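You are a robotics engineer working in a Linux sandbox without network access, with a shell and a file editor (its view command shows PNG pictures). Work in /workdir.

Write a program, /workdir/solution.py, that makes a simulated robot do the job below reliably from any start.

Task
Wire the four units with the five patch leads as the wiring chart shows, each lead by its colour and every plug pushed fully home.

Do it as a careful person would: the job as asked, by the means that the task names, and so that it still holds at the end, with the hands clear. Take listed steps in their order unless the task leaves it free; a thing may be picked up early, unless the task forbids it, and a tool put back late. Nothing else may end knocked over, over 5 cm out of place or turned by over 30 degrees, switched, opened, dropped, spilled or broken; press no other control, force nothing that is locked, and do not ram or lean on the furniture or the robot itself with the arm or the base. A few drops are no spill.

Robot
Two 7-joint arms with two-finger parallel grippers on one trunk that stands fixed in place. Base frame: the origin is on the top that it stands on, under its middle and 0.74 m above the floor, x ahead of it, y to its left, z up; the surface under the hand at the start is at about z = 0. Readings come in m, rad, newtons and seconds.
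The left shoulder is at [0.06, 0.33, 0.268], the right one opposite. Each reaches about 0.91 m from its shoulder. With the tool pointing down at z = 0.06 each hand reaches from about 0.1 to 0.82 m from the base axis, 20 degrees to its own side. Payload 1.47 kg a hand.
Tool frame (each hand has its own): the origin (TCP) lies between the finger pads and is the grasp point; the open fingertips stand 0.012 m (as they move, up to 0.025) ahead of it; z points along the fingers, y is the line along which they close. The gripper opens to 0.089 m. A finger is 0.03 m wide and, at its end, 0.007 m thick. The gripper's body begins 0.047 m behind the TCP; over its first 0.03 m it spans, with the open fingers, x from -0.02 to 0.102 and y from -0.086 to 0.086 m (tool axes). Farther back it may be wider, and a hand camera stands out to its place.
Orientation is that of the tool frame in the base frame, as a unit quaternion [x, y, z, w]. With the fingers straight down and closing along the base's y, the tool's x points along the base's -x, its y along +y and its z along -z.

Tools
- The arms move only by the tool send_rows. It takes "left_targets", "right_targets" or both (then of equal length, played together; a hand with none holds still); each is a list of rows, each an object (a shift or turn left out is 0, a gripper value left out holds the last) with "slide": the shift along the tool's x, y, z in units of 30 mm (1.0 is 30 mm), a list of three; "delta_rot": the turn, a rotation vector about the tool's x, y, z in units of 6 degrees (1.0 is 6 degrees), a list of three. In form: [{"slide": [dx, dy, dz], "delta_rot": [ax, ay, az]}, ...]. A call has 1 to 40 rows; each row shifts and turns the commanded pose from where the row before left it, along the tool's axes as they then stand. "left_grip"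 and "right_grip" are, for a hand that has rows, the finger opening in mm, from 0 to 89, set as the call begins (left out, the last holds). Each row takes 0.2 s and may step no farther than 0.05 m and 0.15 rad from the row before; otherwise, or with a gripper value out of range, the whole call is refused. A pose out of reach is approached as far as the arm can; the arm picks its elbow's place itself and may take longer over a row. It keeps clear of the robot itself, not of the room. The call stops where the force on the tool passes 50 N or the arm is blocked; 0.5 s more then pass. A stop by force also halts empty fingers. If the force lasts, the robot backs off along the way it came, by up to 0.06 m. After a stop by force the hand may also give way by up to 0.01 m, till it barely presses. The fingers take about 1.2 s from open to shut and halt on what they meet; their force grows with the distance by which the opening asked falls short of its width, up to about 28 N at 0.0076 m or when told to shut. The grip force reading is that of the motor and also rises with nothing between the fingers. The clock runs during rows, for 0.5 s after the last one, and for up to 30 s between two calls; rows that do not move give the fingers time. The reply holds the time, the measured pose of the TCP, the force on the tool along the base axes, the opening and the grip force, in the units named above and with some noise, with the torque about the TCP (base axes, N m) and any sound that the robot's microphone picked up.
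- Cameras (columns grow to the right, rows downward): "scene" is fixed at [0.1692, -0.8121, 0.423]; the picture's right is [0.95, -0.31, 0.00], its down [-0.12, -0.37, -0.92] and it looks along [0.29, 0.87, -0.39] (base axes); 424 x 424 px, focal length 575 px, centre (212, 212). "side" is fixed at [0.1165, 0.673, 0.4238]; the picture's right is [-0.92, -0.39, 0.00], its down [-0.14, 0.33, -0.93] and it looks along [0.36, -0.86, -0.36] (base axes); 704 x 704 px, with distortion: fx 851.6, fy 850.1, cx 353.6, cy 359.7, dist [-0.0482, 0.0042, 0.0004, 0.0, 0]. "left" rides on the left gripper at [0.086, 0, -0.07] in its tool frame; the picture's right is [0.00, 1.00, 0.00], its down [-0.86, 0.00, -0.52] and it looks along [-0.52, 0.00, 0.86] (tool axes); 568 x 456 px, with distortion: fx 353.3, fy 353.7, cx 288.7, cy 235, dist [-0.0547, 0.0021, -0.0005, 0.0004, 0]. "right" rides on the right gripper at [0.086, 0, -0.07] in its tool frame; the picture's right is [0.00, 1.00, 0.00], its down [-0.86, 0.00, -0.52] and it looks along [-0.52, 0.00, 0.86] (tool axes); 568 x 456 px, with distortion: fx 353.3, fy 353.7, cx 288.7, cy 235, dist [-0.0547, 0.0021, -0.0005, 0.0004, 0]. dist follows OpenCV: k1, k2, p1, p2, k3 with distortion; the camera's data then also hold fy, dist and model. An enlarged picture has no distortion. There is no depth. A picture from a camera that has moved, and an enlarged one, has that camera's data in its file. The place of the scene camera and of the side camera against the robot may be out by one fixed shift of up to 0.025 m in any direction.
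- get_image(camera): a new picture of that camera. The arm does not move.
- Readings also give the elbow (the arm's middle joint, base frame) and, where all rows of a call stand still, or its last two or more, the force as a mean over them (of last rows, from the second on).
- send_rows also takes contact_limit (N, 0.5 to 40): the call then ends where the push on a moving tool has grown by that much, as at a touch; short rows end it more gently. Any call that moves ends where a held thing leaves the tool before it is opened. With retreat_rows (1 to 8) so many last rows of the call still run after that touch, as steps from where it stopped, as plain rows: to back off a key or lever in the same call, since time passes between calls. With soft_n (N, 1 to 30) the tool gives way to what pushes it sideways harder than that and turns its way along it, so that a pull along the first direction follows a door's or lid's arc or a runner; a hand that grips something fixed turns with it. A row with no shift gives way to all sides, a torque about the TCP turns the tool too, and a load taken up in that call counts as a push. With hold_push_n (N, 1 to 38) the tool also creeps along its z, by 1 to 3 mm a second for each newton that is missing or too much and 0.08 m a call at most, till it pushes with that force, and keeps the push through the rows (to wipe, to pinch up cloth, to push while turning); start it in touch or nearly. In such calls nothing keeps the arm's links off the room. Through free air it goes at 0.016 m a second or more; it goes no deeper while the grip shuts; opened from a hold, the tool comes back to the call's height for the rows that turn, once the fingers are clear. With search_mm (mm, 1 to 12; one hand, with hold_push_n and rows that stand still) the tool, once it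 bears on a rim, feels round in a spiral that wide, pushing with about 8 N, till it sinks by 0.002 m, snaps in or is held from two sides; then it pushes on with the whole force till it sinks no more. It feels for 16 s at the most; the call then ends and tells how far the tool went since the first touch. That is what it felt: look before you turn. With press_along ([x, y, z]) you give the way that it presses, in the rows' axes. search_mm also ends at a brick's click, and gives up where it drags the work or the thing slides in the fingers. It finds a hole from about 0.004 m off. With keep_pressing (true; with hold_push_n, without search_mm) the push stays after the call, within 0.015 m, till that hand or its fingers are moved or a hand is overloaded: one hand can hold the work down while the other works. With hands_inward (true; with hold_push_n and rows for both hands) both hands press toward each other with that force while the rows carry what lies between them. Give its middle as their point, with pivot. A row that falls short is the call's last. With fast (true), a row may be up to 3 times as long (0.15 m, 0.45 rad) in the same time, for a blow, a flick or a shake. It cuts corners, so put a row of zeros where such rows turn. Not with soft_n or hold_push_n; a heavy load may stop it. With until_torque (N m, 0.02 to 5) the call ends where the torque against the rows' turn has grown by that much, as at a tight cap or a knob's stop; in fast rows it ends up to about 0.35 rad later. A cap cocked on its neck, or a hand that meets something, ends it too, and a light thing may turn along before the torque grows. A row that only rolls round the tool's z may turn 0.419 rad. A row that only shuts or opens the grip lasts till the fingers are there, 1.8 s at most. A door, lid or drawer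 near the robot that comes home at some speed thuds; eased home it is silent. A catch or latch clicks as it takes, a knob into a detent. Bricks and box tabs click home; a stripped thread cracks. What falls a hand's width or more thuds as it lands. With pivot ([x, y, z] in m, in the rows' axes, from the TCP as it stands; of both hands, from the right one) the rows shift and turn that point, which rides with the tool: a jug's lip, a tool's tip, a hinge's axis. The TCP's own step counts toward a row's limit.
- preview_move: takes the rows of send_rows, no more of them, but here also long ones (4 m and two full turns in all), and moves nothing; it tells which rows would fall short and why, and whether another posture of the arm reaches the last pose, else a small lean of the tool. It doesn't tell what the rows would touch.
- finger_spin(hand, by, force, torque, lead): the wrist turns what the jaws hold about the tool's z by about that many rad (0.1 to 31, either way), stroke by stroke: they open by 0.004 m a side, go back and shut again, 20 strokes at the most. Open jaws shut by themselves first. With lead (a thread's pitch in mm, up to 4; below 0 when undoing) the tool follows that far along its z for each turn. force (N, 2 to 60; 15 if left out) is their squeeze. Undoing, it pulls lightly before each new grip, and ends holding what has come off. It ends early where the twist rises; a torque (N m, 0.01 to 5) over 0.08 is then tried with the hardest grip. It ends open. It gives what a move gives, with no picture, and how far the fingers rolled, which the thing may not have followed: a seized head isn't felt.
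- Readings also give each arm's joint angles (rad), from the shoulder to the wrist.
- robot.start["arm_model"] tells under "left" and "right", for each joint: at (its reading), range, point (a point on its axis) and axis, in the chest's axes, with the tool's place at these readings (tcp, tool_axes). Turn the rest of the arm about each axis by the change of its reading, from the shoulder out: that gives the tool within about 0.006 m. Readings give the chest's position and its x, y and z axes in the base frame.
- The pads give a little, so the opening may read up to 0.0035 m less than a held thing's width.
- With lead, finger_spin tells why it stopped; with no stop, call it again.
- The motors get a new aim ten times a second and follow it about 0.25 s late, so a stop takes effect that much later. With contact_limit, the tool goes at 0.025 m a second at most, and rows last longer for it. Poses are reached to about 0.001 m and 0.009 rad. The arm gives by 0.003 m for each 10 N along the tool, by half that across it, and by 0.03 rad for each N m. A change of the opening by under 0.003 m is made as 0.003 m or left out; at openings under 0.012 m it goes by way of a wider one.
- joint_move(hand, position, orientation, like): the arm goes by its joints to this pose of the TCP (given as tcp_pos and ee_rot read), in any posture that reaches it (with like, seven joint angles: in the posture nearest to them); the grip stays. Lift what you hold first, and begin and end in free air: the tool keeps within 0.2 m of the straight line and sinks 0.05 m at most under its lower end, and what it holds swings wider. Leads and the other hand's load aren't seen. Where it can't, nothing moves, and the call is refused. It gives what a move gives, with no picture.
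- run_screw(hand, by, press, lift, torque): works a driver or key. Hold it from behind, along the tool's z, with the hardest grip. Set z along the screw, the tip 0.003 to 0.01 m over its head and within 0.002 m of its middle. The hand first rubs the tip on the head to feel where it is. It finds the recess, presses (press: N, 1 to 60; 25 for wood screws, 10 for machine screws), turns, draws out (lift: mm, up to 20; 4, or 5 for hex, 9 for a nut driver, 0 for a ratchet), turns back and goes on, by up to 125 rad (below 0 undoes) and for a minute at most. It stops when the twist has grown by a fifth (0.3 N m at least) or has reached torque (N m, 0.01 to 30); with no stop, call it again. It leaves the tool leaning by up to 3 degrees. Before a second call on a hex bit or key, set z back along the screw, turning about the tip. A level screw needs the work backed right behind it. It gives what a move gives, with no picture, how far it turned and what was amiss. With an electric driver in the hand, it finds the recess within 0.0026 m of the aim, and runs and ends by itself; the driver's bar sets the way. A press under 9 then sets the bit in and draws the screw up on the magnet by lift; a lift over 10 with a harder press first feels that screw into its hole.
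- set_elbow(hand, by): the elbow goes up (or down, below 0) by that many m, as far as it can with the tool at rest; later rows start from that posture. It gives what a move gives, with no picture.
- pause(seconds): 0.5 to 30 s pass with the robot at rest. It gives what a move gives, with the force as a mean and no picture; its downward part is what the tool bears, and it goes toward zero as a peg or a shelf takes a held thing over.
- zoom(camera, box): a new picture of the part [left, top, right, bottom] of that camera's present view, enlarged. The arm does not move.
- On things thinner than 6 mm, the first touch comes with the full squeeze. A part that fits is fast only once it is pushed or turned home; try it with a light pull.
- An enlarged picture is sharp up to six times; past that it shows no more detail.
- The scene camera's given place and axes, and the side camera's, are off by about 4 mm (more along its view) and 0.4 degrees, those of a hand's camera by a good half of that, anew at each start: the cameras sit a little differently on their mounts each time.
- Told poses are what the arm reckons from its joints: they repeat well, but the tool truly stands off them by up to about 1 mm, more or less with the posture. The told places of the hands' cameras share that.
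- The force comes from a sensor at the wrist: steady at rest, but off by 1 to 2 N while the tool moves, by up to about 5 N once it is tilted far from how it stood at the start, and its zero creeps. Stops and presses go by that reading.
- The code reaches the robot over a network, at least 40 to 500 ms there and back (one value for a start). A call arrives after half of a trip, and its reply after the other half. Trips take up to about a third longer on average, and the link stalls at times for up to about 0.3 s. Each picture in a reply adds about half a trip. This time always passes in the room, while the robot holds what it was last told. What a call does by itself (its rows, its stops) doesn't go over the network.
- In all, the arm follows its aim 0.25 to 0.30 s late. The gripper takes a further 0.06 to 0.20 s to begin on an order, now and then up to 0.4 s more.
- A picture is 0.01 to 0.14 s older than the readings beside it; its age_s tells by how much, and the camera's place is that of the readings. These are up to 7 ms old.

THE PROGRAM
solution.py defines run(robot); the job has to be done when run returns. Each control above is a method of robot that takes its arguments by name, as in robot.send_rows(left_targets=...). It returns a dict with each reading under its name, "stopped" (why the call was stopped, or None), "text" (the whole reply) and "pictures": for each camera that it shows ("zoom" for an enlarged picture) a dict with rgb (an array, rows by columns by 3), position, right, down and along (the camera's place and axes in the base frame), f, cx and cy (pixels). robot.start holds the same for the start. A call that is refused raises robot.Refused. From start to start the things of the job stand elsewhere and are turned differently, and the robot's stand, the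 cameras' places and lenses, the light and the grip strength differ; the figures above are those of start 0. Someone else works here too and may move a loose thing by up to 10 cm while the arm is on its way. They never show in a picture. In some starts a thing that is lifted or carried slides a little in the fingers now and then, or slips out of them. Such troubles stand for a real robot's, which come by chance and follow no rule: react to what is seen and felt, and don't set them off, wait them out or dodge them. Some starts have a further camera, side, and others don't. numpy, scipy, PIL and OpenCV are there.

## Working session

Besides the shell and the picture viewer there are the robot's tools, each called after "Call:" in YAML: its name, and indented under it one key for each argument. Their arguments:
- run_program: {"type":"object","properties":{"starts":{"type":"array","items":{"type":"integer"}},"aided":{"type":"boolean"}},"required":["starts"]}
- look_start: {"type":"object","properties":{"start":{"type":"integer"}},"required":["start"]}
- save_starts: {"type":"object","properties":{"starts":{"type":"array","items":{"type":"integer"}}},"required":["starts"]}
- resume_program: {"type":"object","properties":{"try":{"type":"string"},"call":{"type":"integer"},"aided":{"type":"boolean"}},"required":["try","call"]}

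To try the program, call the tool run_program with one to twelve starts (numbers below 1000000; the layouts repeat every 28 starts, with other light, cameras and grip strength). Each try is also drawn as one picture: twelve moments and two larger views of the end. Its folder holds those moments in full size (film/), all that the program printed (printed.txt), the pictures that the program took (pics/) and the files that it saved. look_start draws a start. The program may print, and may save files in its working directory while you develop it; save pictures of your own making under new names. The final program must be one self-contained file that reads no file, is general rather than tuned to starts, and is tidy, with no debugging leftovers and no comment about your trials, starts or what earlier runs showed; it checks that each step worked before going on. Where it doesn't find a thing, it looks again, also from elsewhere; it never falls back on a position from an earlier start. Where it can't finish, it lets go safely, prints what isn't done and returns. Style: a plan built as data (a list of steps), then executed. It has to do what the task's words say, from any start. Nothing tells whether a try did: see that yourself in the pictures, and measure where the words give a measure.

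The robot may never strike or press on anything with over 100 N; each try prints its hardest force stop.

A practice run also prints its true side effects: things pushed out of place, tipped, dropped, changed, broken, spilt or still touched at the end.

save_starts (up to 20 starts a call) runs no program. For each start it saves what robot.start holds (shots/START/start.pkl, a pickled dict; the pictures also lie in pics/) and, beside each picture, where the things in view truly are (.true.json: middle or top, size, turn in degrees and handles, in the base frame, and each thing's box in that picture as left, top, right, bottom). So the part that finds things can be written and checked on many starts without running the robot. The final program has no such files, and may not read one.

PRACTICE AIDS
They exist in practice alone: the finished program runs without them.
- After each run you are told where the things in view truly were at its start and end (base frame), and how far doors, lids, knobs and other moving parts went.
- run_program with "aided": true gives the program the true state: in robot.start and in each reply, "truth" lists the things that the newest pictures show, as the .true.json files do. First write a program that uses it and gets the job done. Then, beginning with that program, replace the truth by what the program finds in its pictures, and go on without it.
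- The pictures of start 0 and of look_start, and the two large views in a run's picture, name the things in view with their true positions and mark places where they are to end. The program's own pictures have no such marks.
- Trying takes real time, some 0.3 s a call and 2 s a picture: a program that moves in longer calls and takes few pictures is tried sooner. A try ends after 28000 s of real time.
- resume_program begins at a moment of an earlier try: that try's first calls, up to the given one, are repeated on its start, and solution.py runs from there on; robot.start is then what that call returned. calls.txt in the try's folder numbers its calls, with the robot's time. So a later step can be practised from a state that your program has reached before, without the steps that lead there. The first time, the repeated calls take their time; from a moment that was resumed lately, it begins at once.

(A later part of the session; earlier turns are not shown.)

View /workdir/tmp/b.png

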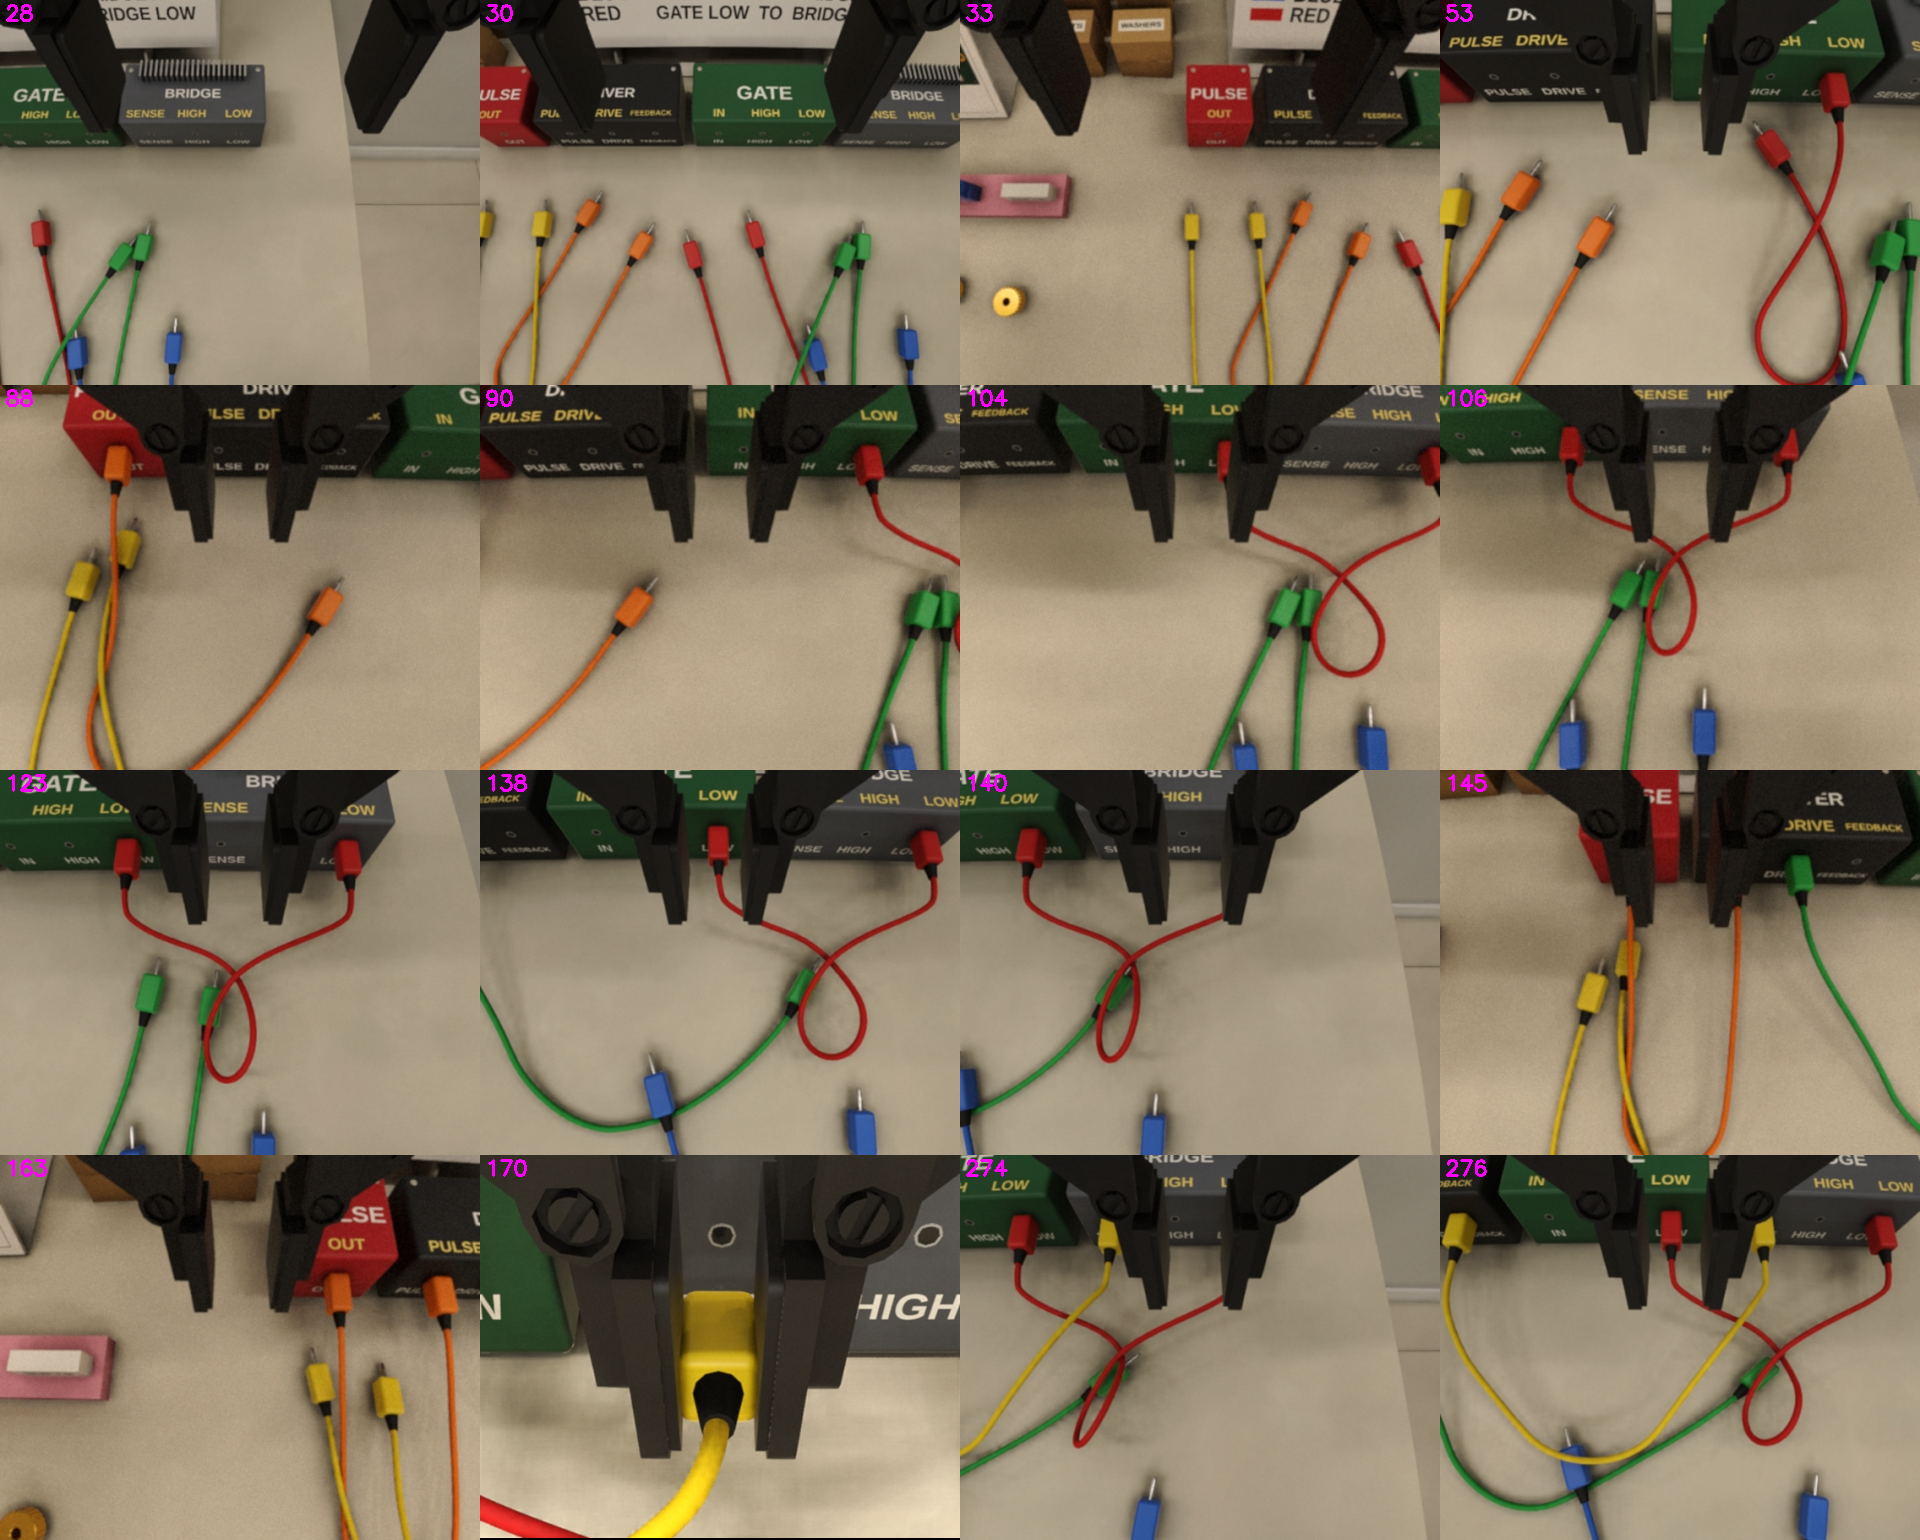

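```bash
cd /workdir; df -h . | tail -1; ls; ls runs tmp; wc -l src/*; cat build.sh; cat tmp/hook.py
```

```text
/dev/vda        252G  5.9G   76G   8% /
base.py
build.sh
pics
runs
shots
solution.py
src
start0
tmp
runs:
003_start0
004_start0
005_start0
006_start0
007_start0
008_start0
009_start0
010_start0
011_start0
012_start1
012_start12
012_start17
012_start3

tmp:
a.png
all.py
b.png
cam.py
col.py
dev.py
fing.py
fing2.py
hook.py
kin.py
kin2.py
m.py
mont.py
mont2.py
p.py
scene0.png
scene14.png
scene21.png
scene7.png
show.py
show.sh
t1.py
t10.py
t11.py
t12.py
t13.py
t2.py
t3.py
t4.py
t5.py
t6.py
t7.py
t8.py
t9.py
top.png
x_pull.py
  267 src/10_vision.py
  303 src/20_find.py
  142 src/30_arms.py
  525 src/40_job.py
   46 src/90_main.py
 1283 total
#!/bin/bash
# build.sh dev [extra.py] | final
cd /workdir
if [ "$1" = final ]; then cat src/*.py | grep -v '#DBG' > solution.py; else cat src/*.py $2 tmp/hook.py > solution.py; fi
python3 -c "import ast;ast.parse(open('solution.py').read())" && wc -l solution.py


# ---- development hook
import pickle as _pickle, traceback as _tb, time as _time
np.set_printoptions(precision=3, suppress=True, linewidth=200)
class _Rec:
    def __init__(s, robot):
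        s._r = robot; s.Refused = robot.Refused; s.start = robot.start; s.log = [('start', {}, s._slim(robot.start))]
    def _slim(s, rep):
        rep = dict(rep)
        if rep.get('pictures'): rep['pictures'] = {k: dict(v, rgb=cv2.imencode('.png', v['rgb'])[1]) for k, v in rep['pictures'].items()}
        return rep
    def __getattr__(s, name):
        def f(**a):
            try: rep = getattr(s._r, name)(**a)
            except s.Refused as e:
                s.log.append((name, a, str(e))); raise
            s.log.append((name, a, s._slim(rep)))
            return rep
        return f
_run = run
_print = print
def run(robot):
    global print
    rec = _Rec(robot); t = _time.time()
    print = lambda *a: _print(f'[{len(rec.log) - 1}]', *a)
    try: _run(rec)
    except Exception: _print(_tb.format_exc())
    finally:
        _pickle.dump(rec.log, open('rec.pkl', 'wb')); _print('real', round(_time.time() - t), 'cpu', round(_time.process_time()), 'pictures', sum(n in ('get_image', 'zoom') for n, _, _ in rec.log))
```

```bash
cd /workdir; cat src/10_vision.py src/20_find.py
```

```text
"""Wire the four units with the five patch leads as the wiring chart shows.

The hands' cameras find the sockets, read the chart and find the plugs. From these a plan is built, one
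step for each lead. Each plug is taken from above, measured in the fingers, pushed home and checked.
"""
import itertools
from collections import Counter, deque
from dataclasses import dataclass

import cv2
import numpy as np
from scipy.ndimage import gaussian_filter1d, map_coordinates
from scipy.optimize import least_squares
from scipy.signal import find_peaks
from scipy.spatial.transform import Rotation

MM = 1e-3
DEG = np.pi / 180
UP = np.array([0.0, 0.0, 1.0])
SIDE = {"left": 1, "right": -1}

# The labels of pixels: a lead's colour (by its hue in degrees), dark, plain or hidden.
HUES = {"red": (-14, 10), "orange": (15, 36), "yellow": (44, 66), "green": (115, 160), "blue": (205, 240)}
COLOURS = list(HUES)
DARK = len(COLOURS)
PLAIN = DARK + 1
HIDDEN = -1

# A lead. A plug's frame lies in the middle of its body, with x along the pin.
BODY_HALF = np.array([13.0, 7.0, 7.0]) * MM
BODY_ROUND = 2.5 * MM
PIN_LENGTH = 14 * MM
BOOT_END = -23 * MM
BOOT_RADII = (4.45 * MM, 2.8 * MM)
CORD_RADIUS = 2 * MM
CORD_LENGTH = 0.36

# The units.
SOCKET_HEIGHT = 36 * MM
RING_RADIUS = 2.5 * MM
UNIT_HEIGHT = 58 * MM
UNIT_DEPTH = 75 * MM
UNIT_MARGIN = 28 * MM

# The gripper, in the tool frame.
CAMERA_MOUNT = np.array([0.0854, 0.0, -0.0696])
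CAMERA_AXES = np.array([[0.0, 1.0, 0.0], [-0.8561, 0.0, -0.5168], [-0.5168, 0.0, 0.8561]])
FINGER_HALF = 15 * MM
OPEN_TIP = 11.3 * MM
SHUT_TIP = 24.7 * MM


class Trouble(Exception):
    """A step did not work."""


# ---------------------------------------------------------------- geometry

def unit(v):
    return v / np.linalg.norm(v, axis=-1, keepdims=True)


def wrap(angle):
    return (angle + np.pi) % (2 * np.pi) - np.pi


def turn(axis, angle):
    return Rotation.from_euler(axis, angle).as_matrix()


def heading(yaw):
    return np.stack([np.cos(yaw), np.sin(yaw), np.zeros_like(yaw)], -1)


def grid(*axes):
    return np.stack(np.meshgrid(*axes, indexing="ij"), -1).reshape(-1, len(axes))


def apart(a, b):
    """The level distance between points."""
    return np.linalg.norm((np.asarray(a) - b)[..., :2], axis=-1)


@dataclass(eq=False)
class Pose:
    p: np.ndarray
    R: np.ndarray

    def __matmul__(self, other):
        return Pose(self.p + self.R @ other.p, self.R @ other.R)

    def inverse(self):
        return Pose(-self.R.T @ self.p, self.R.T)

    def apply(self, points):
        return np.asarray(points) @ self.R.T + self.p

    def shifted(self, shift):
        return Pose(self.p + shift, self.R)

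    def at_height(self, z):
        return self.shifted((z - self.p[2]) * UP)

    def level(self):
        return level_pose(self.p, self.yaw)

    def nudged(self, change):
        """This pose, shifted and turned along its own axes."""
        return self @ Pose(np.asarray(change[:3], float), Rotation.from_rotvec(change[3:]).as_matrix())

    @property
    def yaw(self):
        return np.arctan2(-self.R[0, 1], self.R[1, 1])

    @property
    def tilt(self):
        """Of a tool: how far its fingers lean forward."""
        return np.arctan2(self.R[:, 2] @ heading(self.yaw), -self.R[2, 2])


def level_pose(p, yaw):
    return Pose(np.array(p, float), turn("z", yaw))


def tool_pose(p, yaw=0.0, tilt=0.0):
    """The tool pointing down with its camera behind it, headed along yaw, its fingers leaning forward by tilt."""
    return Pose(np.array(p, float), turn("z", yaw) @ turn("y", np.pi - tilt))


def body_points():
    around = np.unique(unit(grid(*[np.linspace(0, 1, 3)] * 3)[1:]).round(6), axis=0)
    corner = BODY_HALF - BODY_ROUND + BODY_ROUND * around
    return np.vstack([corner * signs for signs in itertools.product((-1, 1), repeat=3)])


def ring_points(x, radius, count=16):
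    angle = np.arange(count) * 2 * np.pi / count
    return np.c_[np.full(count, x), radius * np.cos(angle), radius * np.sin(angle)]


BODY = body_points()
BOOT = np.vstack([ring_points(-BODY_HALF[0], BOOT_RADII[0]), ring_points(BOOT_END, BOOT_RADII[1])])
PIN_TIP = np.array([BODY_HALF[0] + PIN_LENGTH, 0, 0])


# ---------------------------------------------------------------- pictures

def table_colour(rgb):
    pixels = rgb.reshape(-1, 3)[::7].astype(np.float32)
    high, low = pixels.max(1), pixels.min(1)
    pale = (high - low < 0.36 * high) & (high > 0.5 * np.percentile(high, 95))
    return np.median(pixels[pale] if pale.any() else pixels, axis=0) + 1e-3


def sample(image, pixels):
    if image.ndim == 3:
        return np.stack([sample(image[..., channel], pixels) for channel in range(3)], -1)
    return map_coordinates(image, [pixels[..., 1], pixels[..., 0]], order=1, mode="nearest")


class View:
    """A picture from a hand's camera, balanced on the table's colour, with a label for each pixel."""

    def __init__(self, picture, tcp, mount, white=None):
        u, _, vt = np.linalg.svd(np.array([picture[axis] for axis in ("right", "down", "along")], float))
        self.R = u @ vt
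        self.tool = Pose(np.array(tcp, float), self.R.T @ CAMERA_AXES)
        self.p = self.tool.apply(mount)
        self.f = np.array([picture["f"], picture.get("fy", picture["f"])], float)
        self.centre = np.array([picture["cx"], picture["cy"]], float)
        self.dist = np.array(picture.get("dist", np.zeros(5)), float)
        self.white = table_colour(picture["rgb"]) if white is None else white
        self.rgb = cv2.GaussianBlur((picture["rgb"] / self.white).astype(np.float32), (0, 0), 0.6)
        hue, saturation, self.value = cv2.split(cv2.cvtColor(self.rgb, cv2.COLOR_RGB2HSV))
        self.paleness = self.rgb.min(2)
        hue = (hue + 60) % 360 - 60
        vivid = (saturation > 0.42) & (self.value * saturation > 0.17)
        self.labels = np.where(self.value < 0.42, DARK, PLAIN).astype(np.int8)
        for index, (low, high) in enumerate(HUES.values()):
            self.labels[vivid & (hue > low) & (hue < high)] = index

    def project(self, points):
        local = (np.asarray(points) - self.p) @ self.R.T
        xy = np.clip(local[..., :2] / np.maximum(local[..., 2:], 1e-3), -1.5, 1.5)
        x, y = xy[..., 0], xy[..., 1]
        k1, k2, p1, p2, k3 = self.dist
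        r2 = x * x + y * y
        radial = 1 + r2 * (k1 + r2 * (k2 + r2 * k3))
        bent = np.stack([x * radial + 2 * p1 * x * y + p2 * (r2 + 2 * x * x),
                         y * radial + p1 * (r2 + 2 * y * y) + 2 * p2 * x * y], -1)
        return bent * self.f + self.centre

    def back_project(self, pixels, z):
        """The points at this height that these pixels show."""
        matrix = np.array([[self.f[0], 0, self.centre[0]], [0, self.f[1], self.centre[1]], [0, 0, 1]])
        xy = cv2.undistortPoints(np.asarray(pixels, float).reshape(-1, 1, 2), matrix, self.dist)[:, 0]
        rays = np.c_[xy, np.ones(len(xy))] @ self.R
        return self.p + rays * (z - self.p[2]) / np.minimum(rays[:, 2:], -1e-3)

    def scale(self, point):
        """Pixels per metre at that point."""
        return self.f[0] / max((point - self.p) @ self.R[2], 0.01)

    def label_of(self, pixels):
        u, v = np.rint(pixels[..., 0]).astype(int), np.rint(pixels[..., 1]).astype(int)
        height, width = self.labels.shape
        inside = (u >= 0) & (u < width) & (v >= 0) & (v < height)
        return np.where(inside, self.labels[np.clip(v, 0, height - 1), np.clip(u, 0, width - 1)], HIDDEN)

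    def label_at(self, points):
        return self.label_of(self.project(points))

    def hull(self, points):
        return cv2.convexHull(self.project(points).astype(np.float32))

    def hide(self, points):
        """Leave out what the convex solid with these corners covers."""
        cv2.fillConvexPoly(self.labels, np.rint(self.hull(points)).astype(np.int32), HIDDEN)

    def hide_fingers(self, opening):
        tip = SHUT_TIP if opening < 0.06 else OPEN_TIP + 2 * MM
        across = (-FINGER_HALF - MM, FINGER_HALF + MM)
        for side in (-1, 1):
            pad = grid(across, side * (opening / 2 + np.array([-MM, 15 * MM])), (tip + MM, tip - 42 * MM))
            link = grid(across, side * (opening / 2 + np.array([0, 55 * MM])), [tip - 70 * MM])
            self.hide(self.tool.apply(pad))
            self.hide(self.tool.apply(np.vstack([pad[1::2], link])))


def share(views, points, labels, unseen=0.0):
    """The part of these points (along the last axis but one) that shows any of the labels, where they are seen."""
    found = np.array([view.label_at(points) for view in views])
    seen = (found != HIDDEN).sum((0, -1))
    return np.where(seen > points.shape[-2] / 2, np.isin(found, labels).sum((0, -1)) / np.maximum(seen, 1), unseen)


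def find_mount(pictures, opening):
    """Where a camera truly sits on its gripper, from the outlines of the open fingers in its pictures; or None."""
    picture = dict(pictures[0], rgb=np.max([each["rgb"] for each in pictures], axis=0))
    picture.update(zip(("right", "down", "along"), CAMERA_AXES))
    view = View(picture, np.zeros(3), CAMERA_MOUNT)
    marks = []
    for side in (-1, 1):
        y = side * opening / 2
        marks += [([x, y, OPEN_TIP], [1, 0, 0], [0, 0, 1]) for x in np.linspace(-9, 10, 12) * MM]
        marks += [([-FINGER_HALF, y, z], [0, 0, 1], [-1, 0, 0]) for z in np.linspace(-18, 6, 16) * MM]
        marks += [([FINGER_HALF, y + side * out, OPEN_TIP], [0, 1, 0], [1, 0, 1])
                  for out in np.linspace(3.4, 5.6, 6) * MM]
    points, along, outward = (np.array(column, float) for column in zip(*marks))
    shift = np.zeros(3)
    for reach in (24, 8, 3):
        pixels = view.project(points - shift)
        normals = unit(view.project(points - shift + along * MM) - pixels)[:, ::-1] * [-1, 1]
        normals *= np.sign(((view.project(points - shift + outward * MM) - pixels) * normals).sum(1))[:, None]
        lines = pixels[:, None] + np.arange(-reach - 3, reach + 3.1, 0.25)[:, None] * normals[:, None]
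        profiles = sample(view.value, lines)
        on_finger = np.maximum.accumulate(profiles, 1)[:, :-22] < 0.42
        rise = gaussian_filter1d(profiles, 3, axis=1, order=1)[:, 11:-11] * on_finger
        found = rise.max(1) > 0.012
        if found.mean() < 0.5:
            return None
        edges = lines[np.arange(len(lines)), rise.argmax(1) + 11]
        fit = least_squares(lambda x: ((view.project(points - x * MM) - edges) * normals).sum(1)[found],
                            shift / MM, loss="cauchy", f_scale=0.5)
        shift = fit.x * MM
    return CAMERA_MOUNT + shift if np.median(abs(fit.fun)) < 0.7 else None


# ---------------------------------------------------------------- the units and the chart

@dataclass
class Rack:
    """The row of units: its sockets from left to right, and the way into them."""
    sockets: np.ndarray
    yaw: float

    def seat(self, socket):
        """The pose of a plug that is home in this socket."""
        return level_pose(self.sockets[socket] - BODY_HALF[0] * heading(self.yaw), self.yaw)

    def depth(self, points):
        """How far these points lie beyond the units' faces."""
        return (points - self.sockets.mean(0)) @ heading(self.yaw)

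    def solid(self, count=2):
        length = apart(self.sockets[0], self.sockets[-1])
        box = grid(np.linspace(0, UNIT_DEPTH, 2 + count // 8), np.linspace(-UNIT_MARGIN, length + UNIT_MARGIN, count),
                   (0, UNIT_HEIGHT))
        return level_pose(self.sockets[-1] * [1, 1, 0], self.yaw).apply(box)


def ring_scores(view, centres):
    """How much a socket, a pale ring round a dark hole, stands out at each of these places."""
    ring, hole, face = (sample(view.paleness, view.project(centres[:, None] + ring_points(0, radius, count)))
                        for radius, count in ((RING_RADIUS, 16), (0.8 * MM, 4), (4.6 * MM, 16)))
    ring = ring.reshape(-1, 8, 2).mean(2)
    around = np.maximum(hole.max(1), 0.7 * face.mean(1))
    return (ring.min(1) + ring.mean(1)) / 2 - around - 1.5 * face.std(1)


def best_ring(view, near, reach):
    """The best socket within reach of a point, at that point's height, and its score."""
    for step, span in ((0.5 * MM, reach), (0.1 * MM, 0.5 * MM)):
        offsets = np.arange(-span, span + step / 2, step)
        centres = near + grid(offsets, offsets, [0])
        scores = ring_scores(view, centres)
        near = centres[scores.argmax()]
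    return near, scores.max()


def find_rings(view):
    """Places at the sockets' height where the view shows something like a socket."""
    hollow = cv2.GaussianBlur(cv2.morphologyEx(view.paleness, cv2.MORPH_BLACKHAT, np.ones((7, 7))), (0, 0), 1.2)
    peaks = (hollow == cv2.dilate(hollow, np.ones((5, 5)))) & (hollow > 0.03) & (view.labels != HIDDEN)
    places = view.back_project(np.argwhere(peaks)[:, ::-1], SOCKET_HEIGHT)
    places = places[apart(places, view.p) < 0.33]
    rings = [best_ring(view, place, 1.5 * MM) for place in places[ring_scores(view, places) > -0.1]]
    return [place for place, score in rings if score > 0.04]


def crossing(eyes, targets):
    """The point nearest to the lines of sight from these eyes to these targets."""
    rays = unit(targets - eyes)
    across = np.eye(3) - rays[:, :, None] * rays[:, None, :]
    return np.linalg.solve(across.sum(0), (across @ eyes[:, :, None]).sum(0))[:, 0]


def find_rack(views, count):
    """The straight row of that many sockets, each seen in two views or more; or None."""
    rings = sorted(((place, view.p) for view in views for place in find_rings(view)), key=lambda ring: -ring[0][1])
    if len(rings) < 2 * count:
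        return None
    places, eyes = (np.array(column) for column in zip(*rings))
    rows = {tuple(np.flatnonzero(abs((places - place) @ heading(yaw)) < 3 * MM))
            for place in places for yaw in np.arange(-8, 8.1, 0.25) * DEG}
    for row in map(np.array, sorted(rows, key=len, reverse=True)):
        groups = np.split(row, np.flatnonzero(np.diff(places[row, 1]) < -9 * MM) + 1)
        groups = [group for group in groups if np.ptp(eyes[group, 1]) > 0.03]
        if len(groups) != count:
            continue
        sockets = np.array([crossing(eyes[group], places[group]) for group in groups])
        if np.diff(sockets[:, 1]).max() < -0.025 and abs(sockets[:, 2] - SOCKET_HEIGHT).max() < 10 * MM:
            slope, offset = np.polyfit(sockets[:, 1], sockets[:, 0], 1)
            y = sockets[:, 1]
            return Rack(np.c_[offset + slope * y, y, np.full(count, SOCKET_HEIGHT)], -np.arctan(slope))
    return None


def chart_colours(view):
    """The colours of the lines that leave the chart's terminals, from left to right; none if in doubt."""
    votes = Counter()
    for row in view.labels[:, ::-1]:
        runs = [(label, len(list(run))) for label, run in itertools.groupby(row)]
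        lines = tuple(COLOURS[label] for label, length in runs if 0 <= label < DARK and length <= 9)
        if sorted(lines) == sorted(COLOURS * 2):
            votes[lines] += 1
    if not votes or max(votes.values()) < max(4, 0.7 * votes.total()):
        return ()
    return votes.most_common(1)[0][0]


# ---------------------------------------------------------------- plugs and cords

ON_BODY = grid((-10, -5, 0, 5, 10), (-4.5, 0, 4.5), [2]) * MM
ON_BOOT = grid((-16.5, -19, -21), (-1.5, 1.5), [0.5]) * MM
ON_CORD = grid((-27, -31), [0], [-0.5]) * MM
BESIDE = np.vstack([grid((-9, 0, 9), (-13.5, 13.5), [0]), grid([20], (-4, 4), [0]), grid([-21], (-8, 8), [0])]) * MM
AIR = grid(np.arange(-32, 19, 2), np.arange(-19.5, 19.6, 1.5), np.arange(2, 39, 3)) * MM
LYING = np.array([4 * MM, 4 * MM, 0.7 * MM, 5 * DEG, 4 * DEG, 12 * DEG])
SEATED = np.array([4 * MM, 1 * MM, 0.3 * MM, 5 * DEG, 0.5 * DEG, 0.5 * DEG])


def outline(view, pose, shape, count):
    """Points of a convex shape on its outline in the view, with the outward normals in the picture."""
    pixels = view.project(pose.apply(shape))
    start = cv2.convexHull(pixels.astype(np.float32), returnPoints=False)[:, 0]
    end = np.roll(start, -1)
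    edges = pixels[end] - pixels[start]
    lengths = np.linalg.norm(edges, axis=1) + 1e-9
    along = (np.arange(count) + 0.5) / count * lengths.sum()
    k = np.searchsorted(np.cumsum(lengths), along)
    part = (1 - (np.cumsum(lengths)[k] - along) / lengths[k])[:, None]
    points = shape[start[k]] * (1 - part) + shape[end[k]] * part
    normals = edges[k][:, ::-1] * [1, -1] / lengths[k][:, None]
    outward = ((pixels[start[k]] - pixels.mean(0)) * normals).sum(1) > 0
    return points, np.where(outward[:, None], normals, -normals)


def match_edges(view, pose, shape, label, others, reach, count):
    """Where the outline of a shape truly lies: the nearest step, along each normal, from its label to any other.
    Returns the shape's points, the normals, the edges found, and how many points could be seen at all."""
    points, normals = outline(view, pose, shape, count)
    pixels = view.project(pose.apply(points))
    scale = view.scale(pose.p)
    hull = view.hull(pose.apply(others))
    free = np.array([cv2.pointPolygonTest(hull, (float(u), float(v)), True) < -0.3 * MM * scale for u, v in pixels])
    free &= view.label_of(pixels) != HIDDEN
    points, normals, pixels = points[free], normals[free], pixels[free]
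    step = max(0.25, 0.04 * MM * scale)
    rim = int(max(1.5, 0.7 * MM * scale) / step)
    half = int(reach * scale / step) + rim
    offsets = np.arange(-half, half + 1) * step
    lines = pixels[:, None] + offsets[:, None] * normals[:, None]
    labels = view.label_of(lines)
    total = np.cumsum(np.where(labels == HIDDEN, 0.5, labels == label), axis=1)
    contrast = (2 * total[:, rim:-rim] - total[:, :-2 * rim] - total[:, 2 * rim:]) / rim
    best = np.argmax(contrast - 0.3 * abs(offsets[rim:-rim]) / (reach * scale), axis=1)
    rows = np.arange(len(best))
    found = contrast[rows, best] > 0.7
    colours = sample(view.rgb, lines[rows[:, None], best[:, None] + np.arange(2 * rim + 1)])
    change = colours[:, -1:] - colours[:, :1]
    beyond = ((colours - colours[:, :1]) * change).sum(2) / ((change * change).sum(2) + 1e-6)
    middle = offsets[best] + step * ((1 - np.clip(beyond, 0, 1)).sum(1) - 0.5)
    edges = pixels + middle[:, None] * normals
    return points[found], normals[found], edges[found], len(found)


def fit_plug(views, colour, guess, freedom):
    """Lay the outlines of a plug's body and boot on the views. freedom is how far each of the guess's
    six coordinates may be out. Returns the pose and the share of the body's outline that agrees with it."""
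    views = [view for view in views if (view.label_at(guess.apply(ON_BODY)) != HIDDEN).mean() > 0.3]
    if not views:
        return guess, 0.0
    change = np.zeros(6)
    for reach in np.array([4, 2, 1.2]) * MM:
        pose = guess.nudged(change * freedom)
        bodies = [(view, *match_edges(view, pose, BODY, COLOURS.index(colour), BOOT, reach, 60)) for view in views]
        boots = [(view, *match_edges(view, pose, BOOT, DARK, BODY * 0.9, reach, 20)) for view in views]

        def misses(x, matches):
            trial = guess.nudged(x * freedom)
            return np.concatenate([((view.project(trial.apply(points)) - edges) * normals).sum(1) / view.scale(pose.p)
                                   for view, points, normals, edges, _ in matches])

        def residuals(x):
            miss = misses(x, bodies + boots) / (0.25 * reach)
            return np.r_[np.sign(miss) * np.sqrt(np.log1p(miss ** 2)), x]

        change = least_squares(residuals, change, max_nfev=12).x
    agreement = (abs(misses(change, bodies)) < 0.9 * MM).sum() / max(30, sum(body[-1] for body in bodies))
    return guess.nudged(change * freedom), agreement


def plug_scores(views, colour, places, yaws):
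    """How well a plug lying flat at each place, with each yaw, explains the views."""
    label = COLOURS.index(colour)

    def part(marks, wanted, unseen):
        turned = np.array([marks @ turn("z", yaw).T for yaw in yaws])
        return share(views, places[:, None, None] + turned, wanted, unseen)

    return (0.5 * part(ON_BODY, label, 0) + 0.35 * part(ON_BOOT, DARK, 0.5) + 0.15 * part(ON_CORD, label, 0.5)
            - 0.5 * part(BESIDE, label, 0.2))


def find_plugs(views, colour, rack):
    """The loose plugs of this colour in the views, the clearest first."""
    places = []
    for view in views:
        size = max(3, round(8 * MM * view.f[0] / view.p[2]))
        dense = cv2.blur((view.labels == COLOURS.index(colour)).astype(np.float32), (size, size)) > 0.75
        if dense.any():
            places.append(view.back_project(np.argwhere(dense)[::3, ::-1], BODY_HALF[2]))
    if not places:
        return []
    places = np.unique(np.rint(np.vstack(places)[:, :2] / (3 * MM)), axis=0) * 3 * MM
    places = np.c_[places, np.full(len(places), BODY_HALF[2])]
    places = places[(rack.depth(places) < UNIT_DEPTH) & (apart(places, rack.sockets.mean(0)) < 0.5)]
    yaws = np.arange(-180, 180, 12) * DEG
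    scores = plug_scores(views, colour, places, yaws)
    plugs = []
    for _ in range(4):
        if not scores.size or scores.max() < 0.5:
            break
        place, yaw = np.unravel_index(scores.argmax(), scores.shape)
        pose, agreement = fit_plug(views, colour, level_pose(places[place], yaws[yaw]), LYING)
        scores[apart(places, places[place]) < 13 * MM] = 0
        if agreement > 0.45 and all(apart(pose.p, other.p) > 12 * MM for other in plugs):
            plugs.append(pose)
    return plugs[:2]


def cords_near(views, place, colour, core):
    """Points over and round a level place where the two nearest views agree on a cord, in the place's frame,
    and their labels. What has this colour and lies within core of the place's axis is left out."""
    views = sorted(views, key=lambda view: apart(view.p, place.p))[:2]
    found = np.array([view.label_at(place.at_height(0).apply(AIR)) for view in views])
    unknown = (found == HIDDEN) | ((found != PLAIN) & (AIR[:, 2] < 10 * MM))
    labels = np.full(len(AIR), PLAIN)
    for label, name in enumerate(COLOURS):
        shown = found == label
        if name == colour:
            labels[(shown.sum(0) == 2) & (abs(AIR[:, 1]) > core)] = label
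        else:
            labels[shown.any(0) & (shown | unknown).all(0)] = label
    return AIR[labels != PLAIN], labels[labels != PLAIN]


def trace_cord(views, colour, plug, length=0.16, step=5 * MM):
    """Level poses along a plug's cord, from the boot on, each headed toward the plug."""
    label = COLOURS.index(colour)
    others = [other for other in range(DARK) if other != label]
    options = grid(np.arange(-32, 33, 4) * DEG, np.arange(2, 19, 4) * MM)
    path = [level_pose(plug.apply([BOOT_END, 0, 0]), plug.yaw)]
    while len(path) * step < length:
        here = path[-1]
        starts = np.c_[np.tile(here.p[:2], (len(options), 1)), options[:, 1]]
        points = starts[:, None] - heading(here.yaw + options[:, :1]) * np.arange(3, 20, 2)[:, None] * MM
        wide = np.concatenate([points + aside * here.R[:, 1] for aside in (-1.2 * MM, 0, 1.2 * MM)], axis=1)
        own = share(views, wide, label)
        scores = own + 0.5 * share(views, wide, others) - 0.15 * abs(options[:, 0]) - 6 * options[:, 1]
        best = scores.argmax()
        if scores[best] < 0.3:
            break
        yaw = here.yaw + options[best, 0]
        path.append(level_pose(starts[best] - step * heading(yaw), yaw))
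    return path[1:]


def measure_held(view, colour, expected):
    """The pose of the plug in the fingers, from four edges along it: both ends of the boot and of the body."""
    ray = unit(expected.p - view.p)
    onward = unit(np.cross(expected.R[:, 1], -ray))
    step = 0.05 * MM
    steps = np.arange(-32 * MM, 28 * MM, step)

    def line(aside):
        return view.project(expected.p + aside * expected.R[:, 1] + steps[:, None] * onward)

    def edges(*asides):
        colours = np.mean([sample(view.rgb, line(aside)) for aside in asides], axis=0)
        slope = np.linalg.norm(gaussian_filter1d(colours, 4, axis=0, order=1), axis=1) * MM / step
        return steps[find_peaks(slope, height=0.25, prominence=0.2)[0]]

    def ends(aside, label, near, candidates):
        """Those of the edges that bound the stretch with this label; NaN where there is none."""
        inside = view.label_of(line(aside)) == label
        bounds = steps[np.flatnonzero(np.diff(np.r_[False, inside[:-1], False]))].reshape(-1, 2)
        bounds = bounds[np.diff(bounds)[:, 0] > 3 * MM]
        if not len(bounds) or not len(candidates):
            return np.full(2, np.nan)
        misses = abs(candidates - bounds[abs(bounds.mean(1) - near).argmin()][:, None])
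        return np.where(misses.min(1) < 1.2 * MM, candidates[misses.argmin(1)], np.nan)

    boot = ends(0, DARK, -10 * MM, edges(-0.6 * MM, 0.6 * MM))
    rears = [ends(aside, COLOURS.index(colour), boot[1] + 5 * MM, edges(aside))[0] for aside in (-5.2 * MM, 5.2 * MM)]
    rears = [rear for rear in (*rears, np.mean(rears)) if np.isfinite(rear + boot.sum())]
    fronts = [edge for edge in edges(-3.6 * MM, 3.6 * MM) if edge > boot[1] + 10 * MM]
    if not rears or not fronts:
        raise Trouble(f"the {colour} plug is not seen in the fingers")
    if np.ptp(rears) < 0.6 * MM:
        rears = rears[-1:]
    corner = (BODY_HALF - BODY_ROUND) * [1, 0, 1]
    marks = np.array([[BOOT_END, 0, CORD_RADIUS], [-BODY_HALF[0], 0, BOOT_RADII[0]], -corner, corner])

    def pose_at(x):
        return expected.nudged([x[0] * MM, 0, x[1] * MM, 0, x[2] * DEG, 0])

    def residuals(x, rear, front):
        rays = pose_at(x).apply(marks) - view.p
        seen = [*boot, rear + BODY_ROUND - 0.1 * MM, front - BODY_ROUND]
        misses = rays @ onward / (rays @ ray) * np.linalg.norm(expected.p - view.p) - seen
        return np.r_[misses / (0.15 * MM), x / [2.5, 0.6, 6]]

    fits = [least_squares(residuals, np.zeros(3), args=pair) for pair in itertools.product(rears, fronts)]
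    fit = min(fits, key=lambda each: each.cost)
    if abs(fit.fun[:4]).max() > 5:
        raise Trouble(f"the {colour} plug lies oddly in the fingers")
    return pose_at(fit.x)
```

```bash
cd /workdir; cat src/30_arms.py src/90_main.py
```

```text
# ---------------------------------------------------------------- the arms

SHOULDER = {hand: np.array([0.06, 0.33 * side, 0.268]) for hand, side in SIDE.items()}
PARK = {hand: tool_pose([0.27, 0.38 * side, 0.25]) for hand, side in SIDE.items()}
POSTURE = [-1.8, 1.45, 2.3, 2.6, -0.85, 1.8, -2.15]
REACH = 0.665
SAFE_HEIGHT = 0.11


def strain(hand, place, yaw=0.0):
    """How hard it is for this hand to stand over that place with that yaw; over 1, it cannot."""
    way = place - SHOULDER[hand]
    inward = -SIDE[hand] * (wrap(yaw) - np.arctan2(way[1], way[0]))
    return np.inf if inward > 32 * DEG else np.hypot(way[0], way[1]) / REACH


def between(hand, start, goal, stride):
    """Evenly spaced tool poses from start to goal, turning the way round that this hand's wrist allows."""
    first, last = (np.r_[pose.p, wrap(pose.yaw - SIDE[hand] * 70 * DEG) + SIDE[hand] * 70 * DEG, pose.tilt]
                   for pose in (start, goal))
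    count = np.ceil(max(np.linalg.norm((last - first)[:3]) / stride, np.linalg.norm((last - first)[3:]) / 0.11, 1))
    return [tool_pose(each[:3], *each[3:]) for each in np.linspace(first, last, int(count) + 1)[1:]]


class Arms:
    """The two arms with their cameras. One works at a time; the other waits at its side."""

    def __init__(self, robot):
        self.robot = robot
        self.reply = robot.start
        self.hand = None
        self.mounts = {}
        self.whites = {}

    def call(self, control, **arguments):
        try:
            return getattr(self.robot, control)(**arguments)
        except self.robot.Refused as refusal:
            raise Trouble(f"{control} was refused: {refusal}") from refusal

    def reading(self, name):
        return np.array(self.reply[f"{self.hand}_{name}"], float)

    @property
    def pose(self):
        return Pose(self.reading("tcp_pos"), Rotation.from_quat(self.reading("ee_rot")).as_matrix())

    @property
    def force(self):
        return self.reading("ft_force")

    @property
    def width(self):
        return float(self.reading("width"))

    def follow(self, poses, rest=0, grip=None, **options):
        """Send the rows that lead through these poses, then rest. Returns why they stopped, if they did."""
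        steps = [before.inverse() @ after for before, after in zip([self.pose] + poses, poses)]
        rows = [{"slide": (step.p / (30 * MM)).tolist(),
                 "delta_rot": (Rotation.from_matrix(step.R).as_rotvec() / (6 * DEG)).tolist()} for step in steps]
        rows += [{}] * rest
        if grip is not None:
            options[f"{self.hand}_grip"] = grip / MM
        for first in range(0, len(rows), 40):
            self.reply = self.call("send_rows", **{f"{self.hand}_targets": rows[first:first + 40]}, **options)
            if self.reply["stopped"]:
                break
        return self.reply["stopped"]

    def move(self, *way, stride=0.04, **options):
        poses = [self.pose]
        for goal in way:
            poses += between(self.hand, poses[-1], goal, stride)
        return self.follow(poses[1:], **options)

    def slide(self, shift, stride=2 * MM, **options):
        count = max(1, int(np.ceil(np.linalg.norm(shift) / stride)))
        return self.follow([self.pose.shifted(shift * (k + 1) / count) for k in range(count)], **options)

    def grip(self, opening):
        self.follow([], rest=1, grip=opening)
        return self.width

    def fly(self, goal, grip=None):
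        """Go to this pose through the free air above the work."""
        ends = [pose.at_height(SAFE_HEIGHT) for pose in (self.pose, goal) if pose.p[2] < SAFE_HEIGHT - MM]
        stopped = self.move(*ends, goal, rest=2, grip=grip)
        if not stopped and self.miss(goal) > 3 * MM:
            stopped = self.move(goal, rest=2)
        if stopped or self.miss(goal) > 6 * MM:
            raise Trouble(f"the {self.hand} hand did not get to {goal.p.round(2)}: {stopped or 'it fell short'}")

    def miss(self, goal):
        error = self.pose.inverse() @ goal
        return np.linalg.norm(error.p) + 0.1 * Rotation.from_matrix(error.R).magnitude()

    def park(self):
        """Take the working hand to its side, in the posture from which it reaches the whole row."""
        if self.hand is None:
            return
        goal = PARK[self.hand]
        self.move(self.pose.at_height(max(self.pose.p[2], SAFE_HEIGHT)), goal)
        if self.miss(goal) > 0.01 or abs(self.reading("joint angles") - POSTURE).max() > 0.8:
            self.reply = self.call("joint_move", hand=self.hand, position=goal.p.tolist(),
                                   orientation=Rotation.from_matrix(goal.R).as_quat().tolist(), like=POSTURE)
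        self.hand = None

    def use(self, hand):
        if hand != self.hand:
            self.park()
            self.hand = hand

    def picture(self):
        return self.call("get_image", camera=self.hand)["pictures"][self.hand]

    def calibrate(self, hand):
        """Find where this hand's camera sits, from pictures of the open fingers before different backgrounds."""
        self.use(hand)
        self.park()
        self.use(hand)
        if self.width < 0.085:
            self.follow([], rest=8, grip=0.089)
        pictures = []
        for shift in ([0, 0, 0], [-0.04, -0.12, 0], [0.05, -0.2, -0.05], [0, -0.06, -0.08]):
            self.fly(PARK[hand].shifted(np.array(shift) * [1, SIDE[hand], 1]))
            pictures.append(self.picture())
            if len(pictures) > 1 and (mount := find_mount(pictures, self.width)) is not None:
                self.mounts[hand] = mount
                return
        raise Trouble(f"the {hand} camera does not show the fingers clearly")

    def look(self):
        view = View(self.picture(), self.pose.p, self.mounts[self.hand])
        self.whites[self.hand] = view.white
        view.hide_fingers(self.width)
        return view

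    def look_between_fingers(self):
        picture = self.call("zoom", camera=self.hand, box=[189, 230, 389, 430])["pictures"]["zoom"]
        return View(picture, self.pose.p, self.mounts[self.hand], self.whites[self.hand])



# ---------------------------------------------------------------- the plan

TRIES = 6


def make_plan():
    return [Step("calibrate", "right", vital=True),
            Step("calibrate", "left", vital=True),
            Step("find_units", vital=True),
            Step("read_chart", vital=True),
            Step("find_leads"),
            Step("check")]


def execute(job, plan):
    """Work through the steps. One that fails is tried again; only a vital one that keeps failing ends the job."""
    steps = deque(plan)
    while steps:
        step = steps.popleft()
        if step.tries == TRIES:
            if step.vital:
                return
            continue
        step.tries += 1
        print('==', step.action, step.subject if isinstance(step.subject, str) else '', step.tries, job.arms.reply['time_s'])  #DBG
        try:
            steps.extendleft(reversed(getattr(job, step.action)(step) or []))
        except Trouble as trouble:
            print(f"{step.action}: {trouble}")
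            step.blocked = isinstance(trouble, Blocked)
            job.let_go()
            steps.appendleft(step)


def run(robot):
    job = Job(robot)
    execute(job, make_plan())
    job.let_go()
    job.arms.park()
    if not job.wiring:
        print("Not done: no lead is plugged in.")
    for socket, colour in enumerate(job.wiring):
        if socket not in job.seated:
            print(f"Not done: the {colour} plug in socket {socket + 1} from the left.")
```

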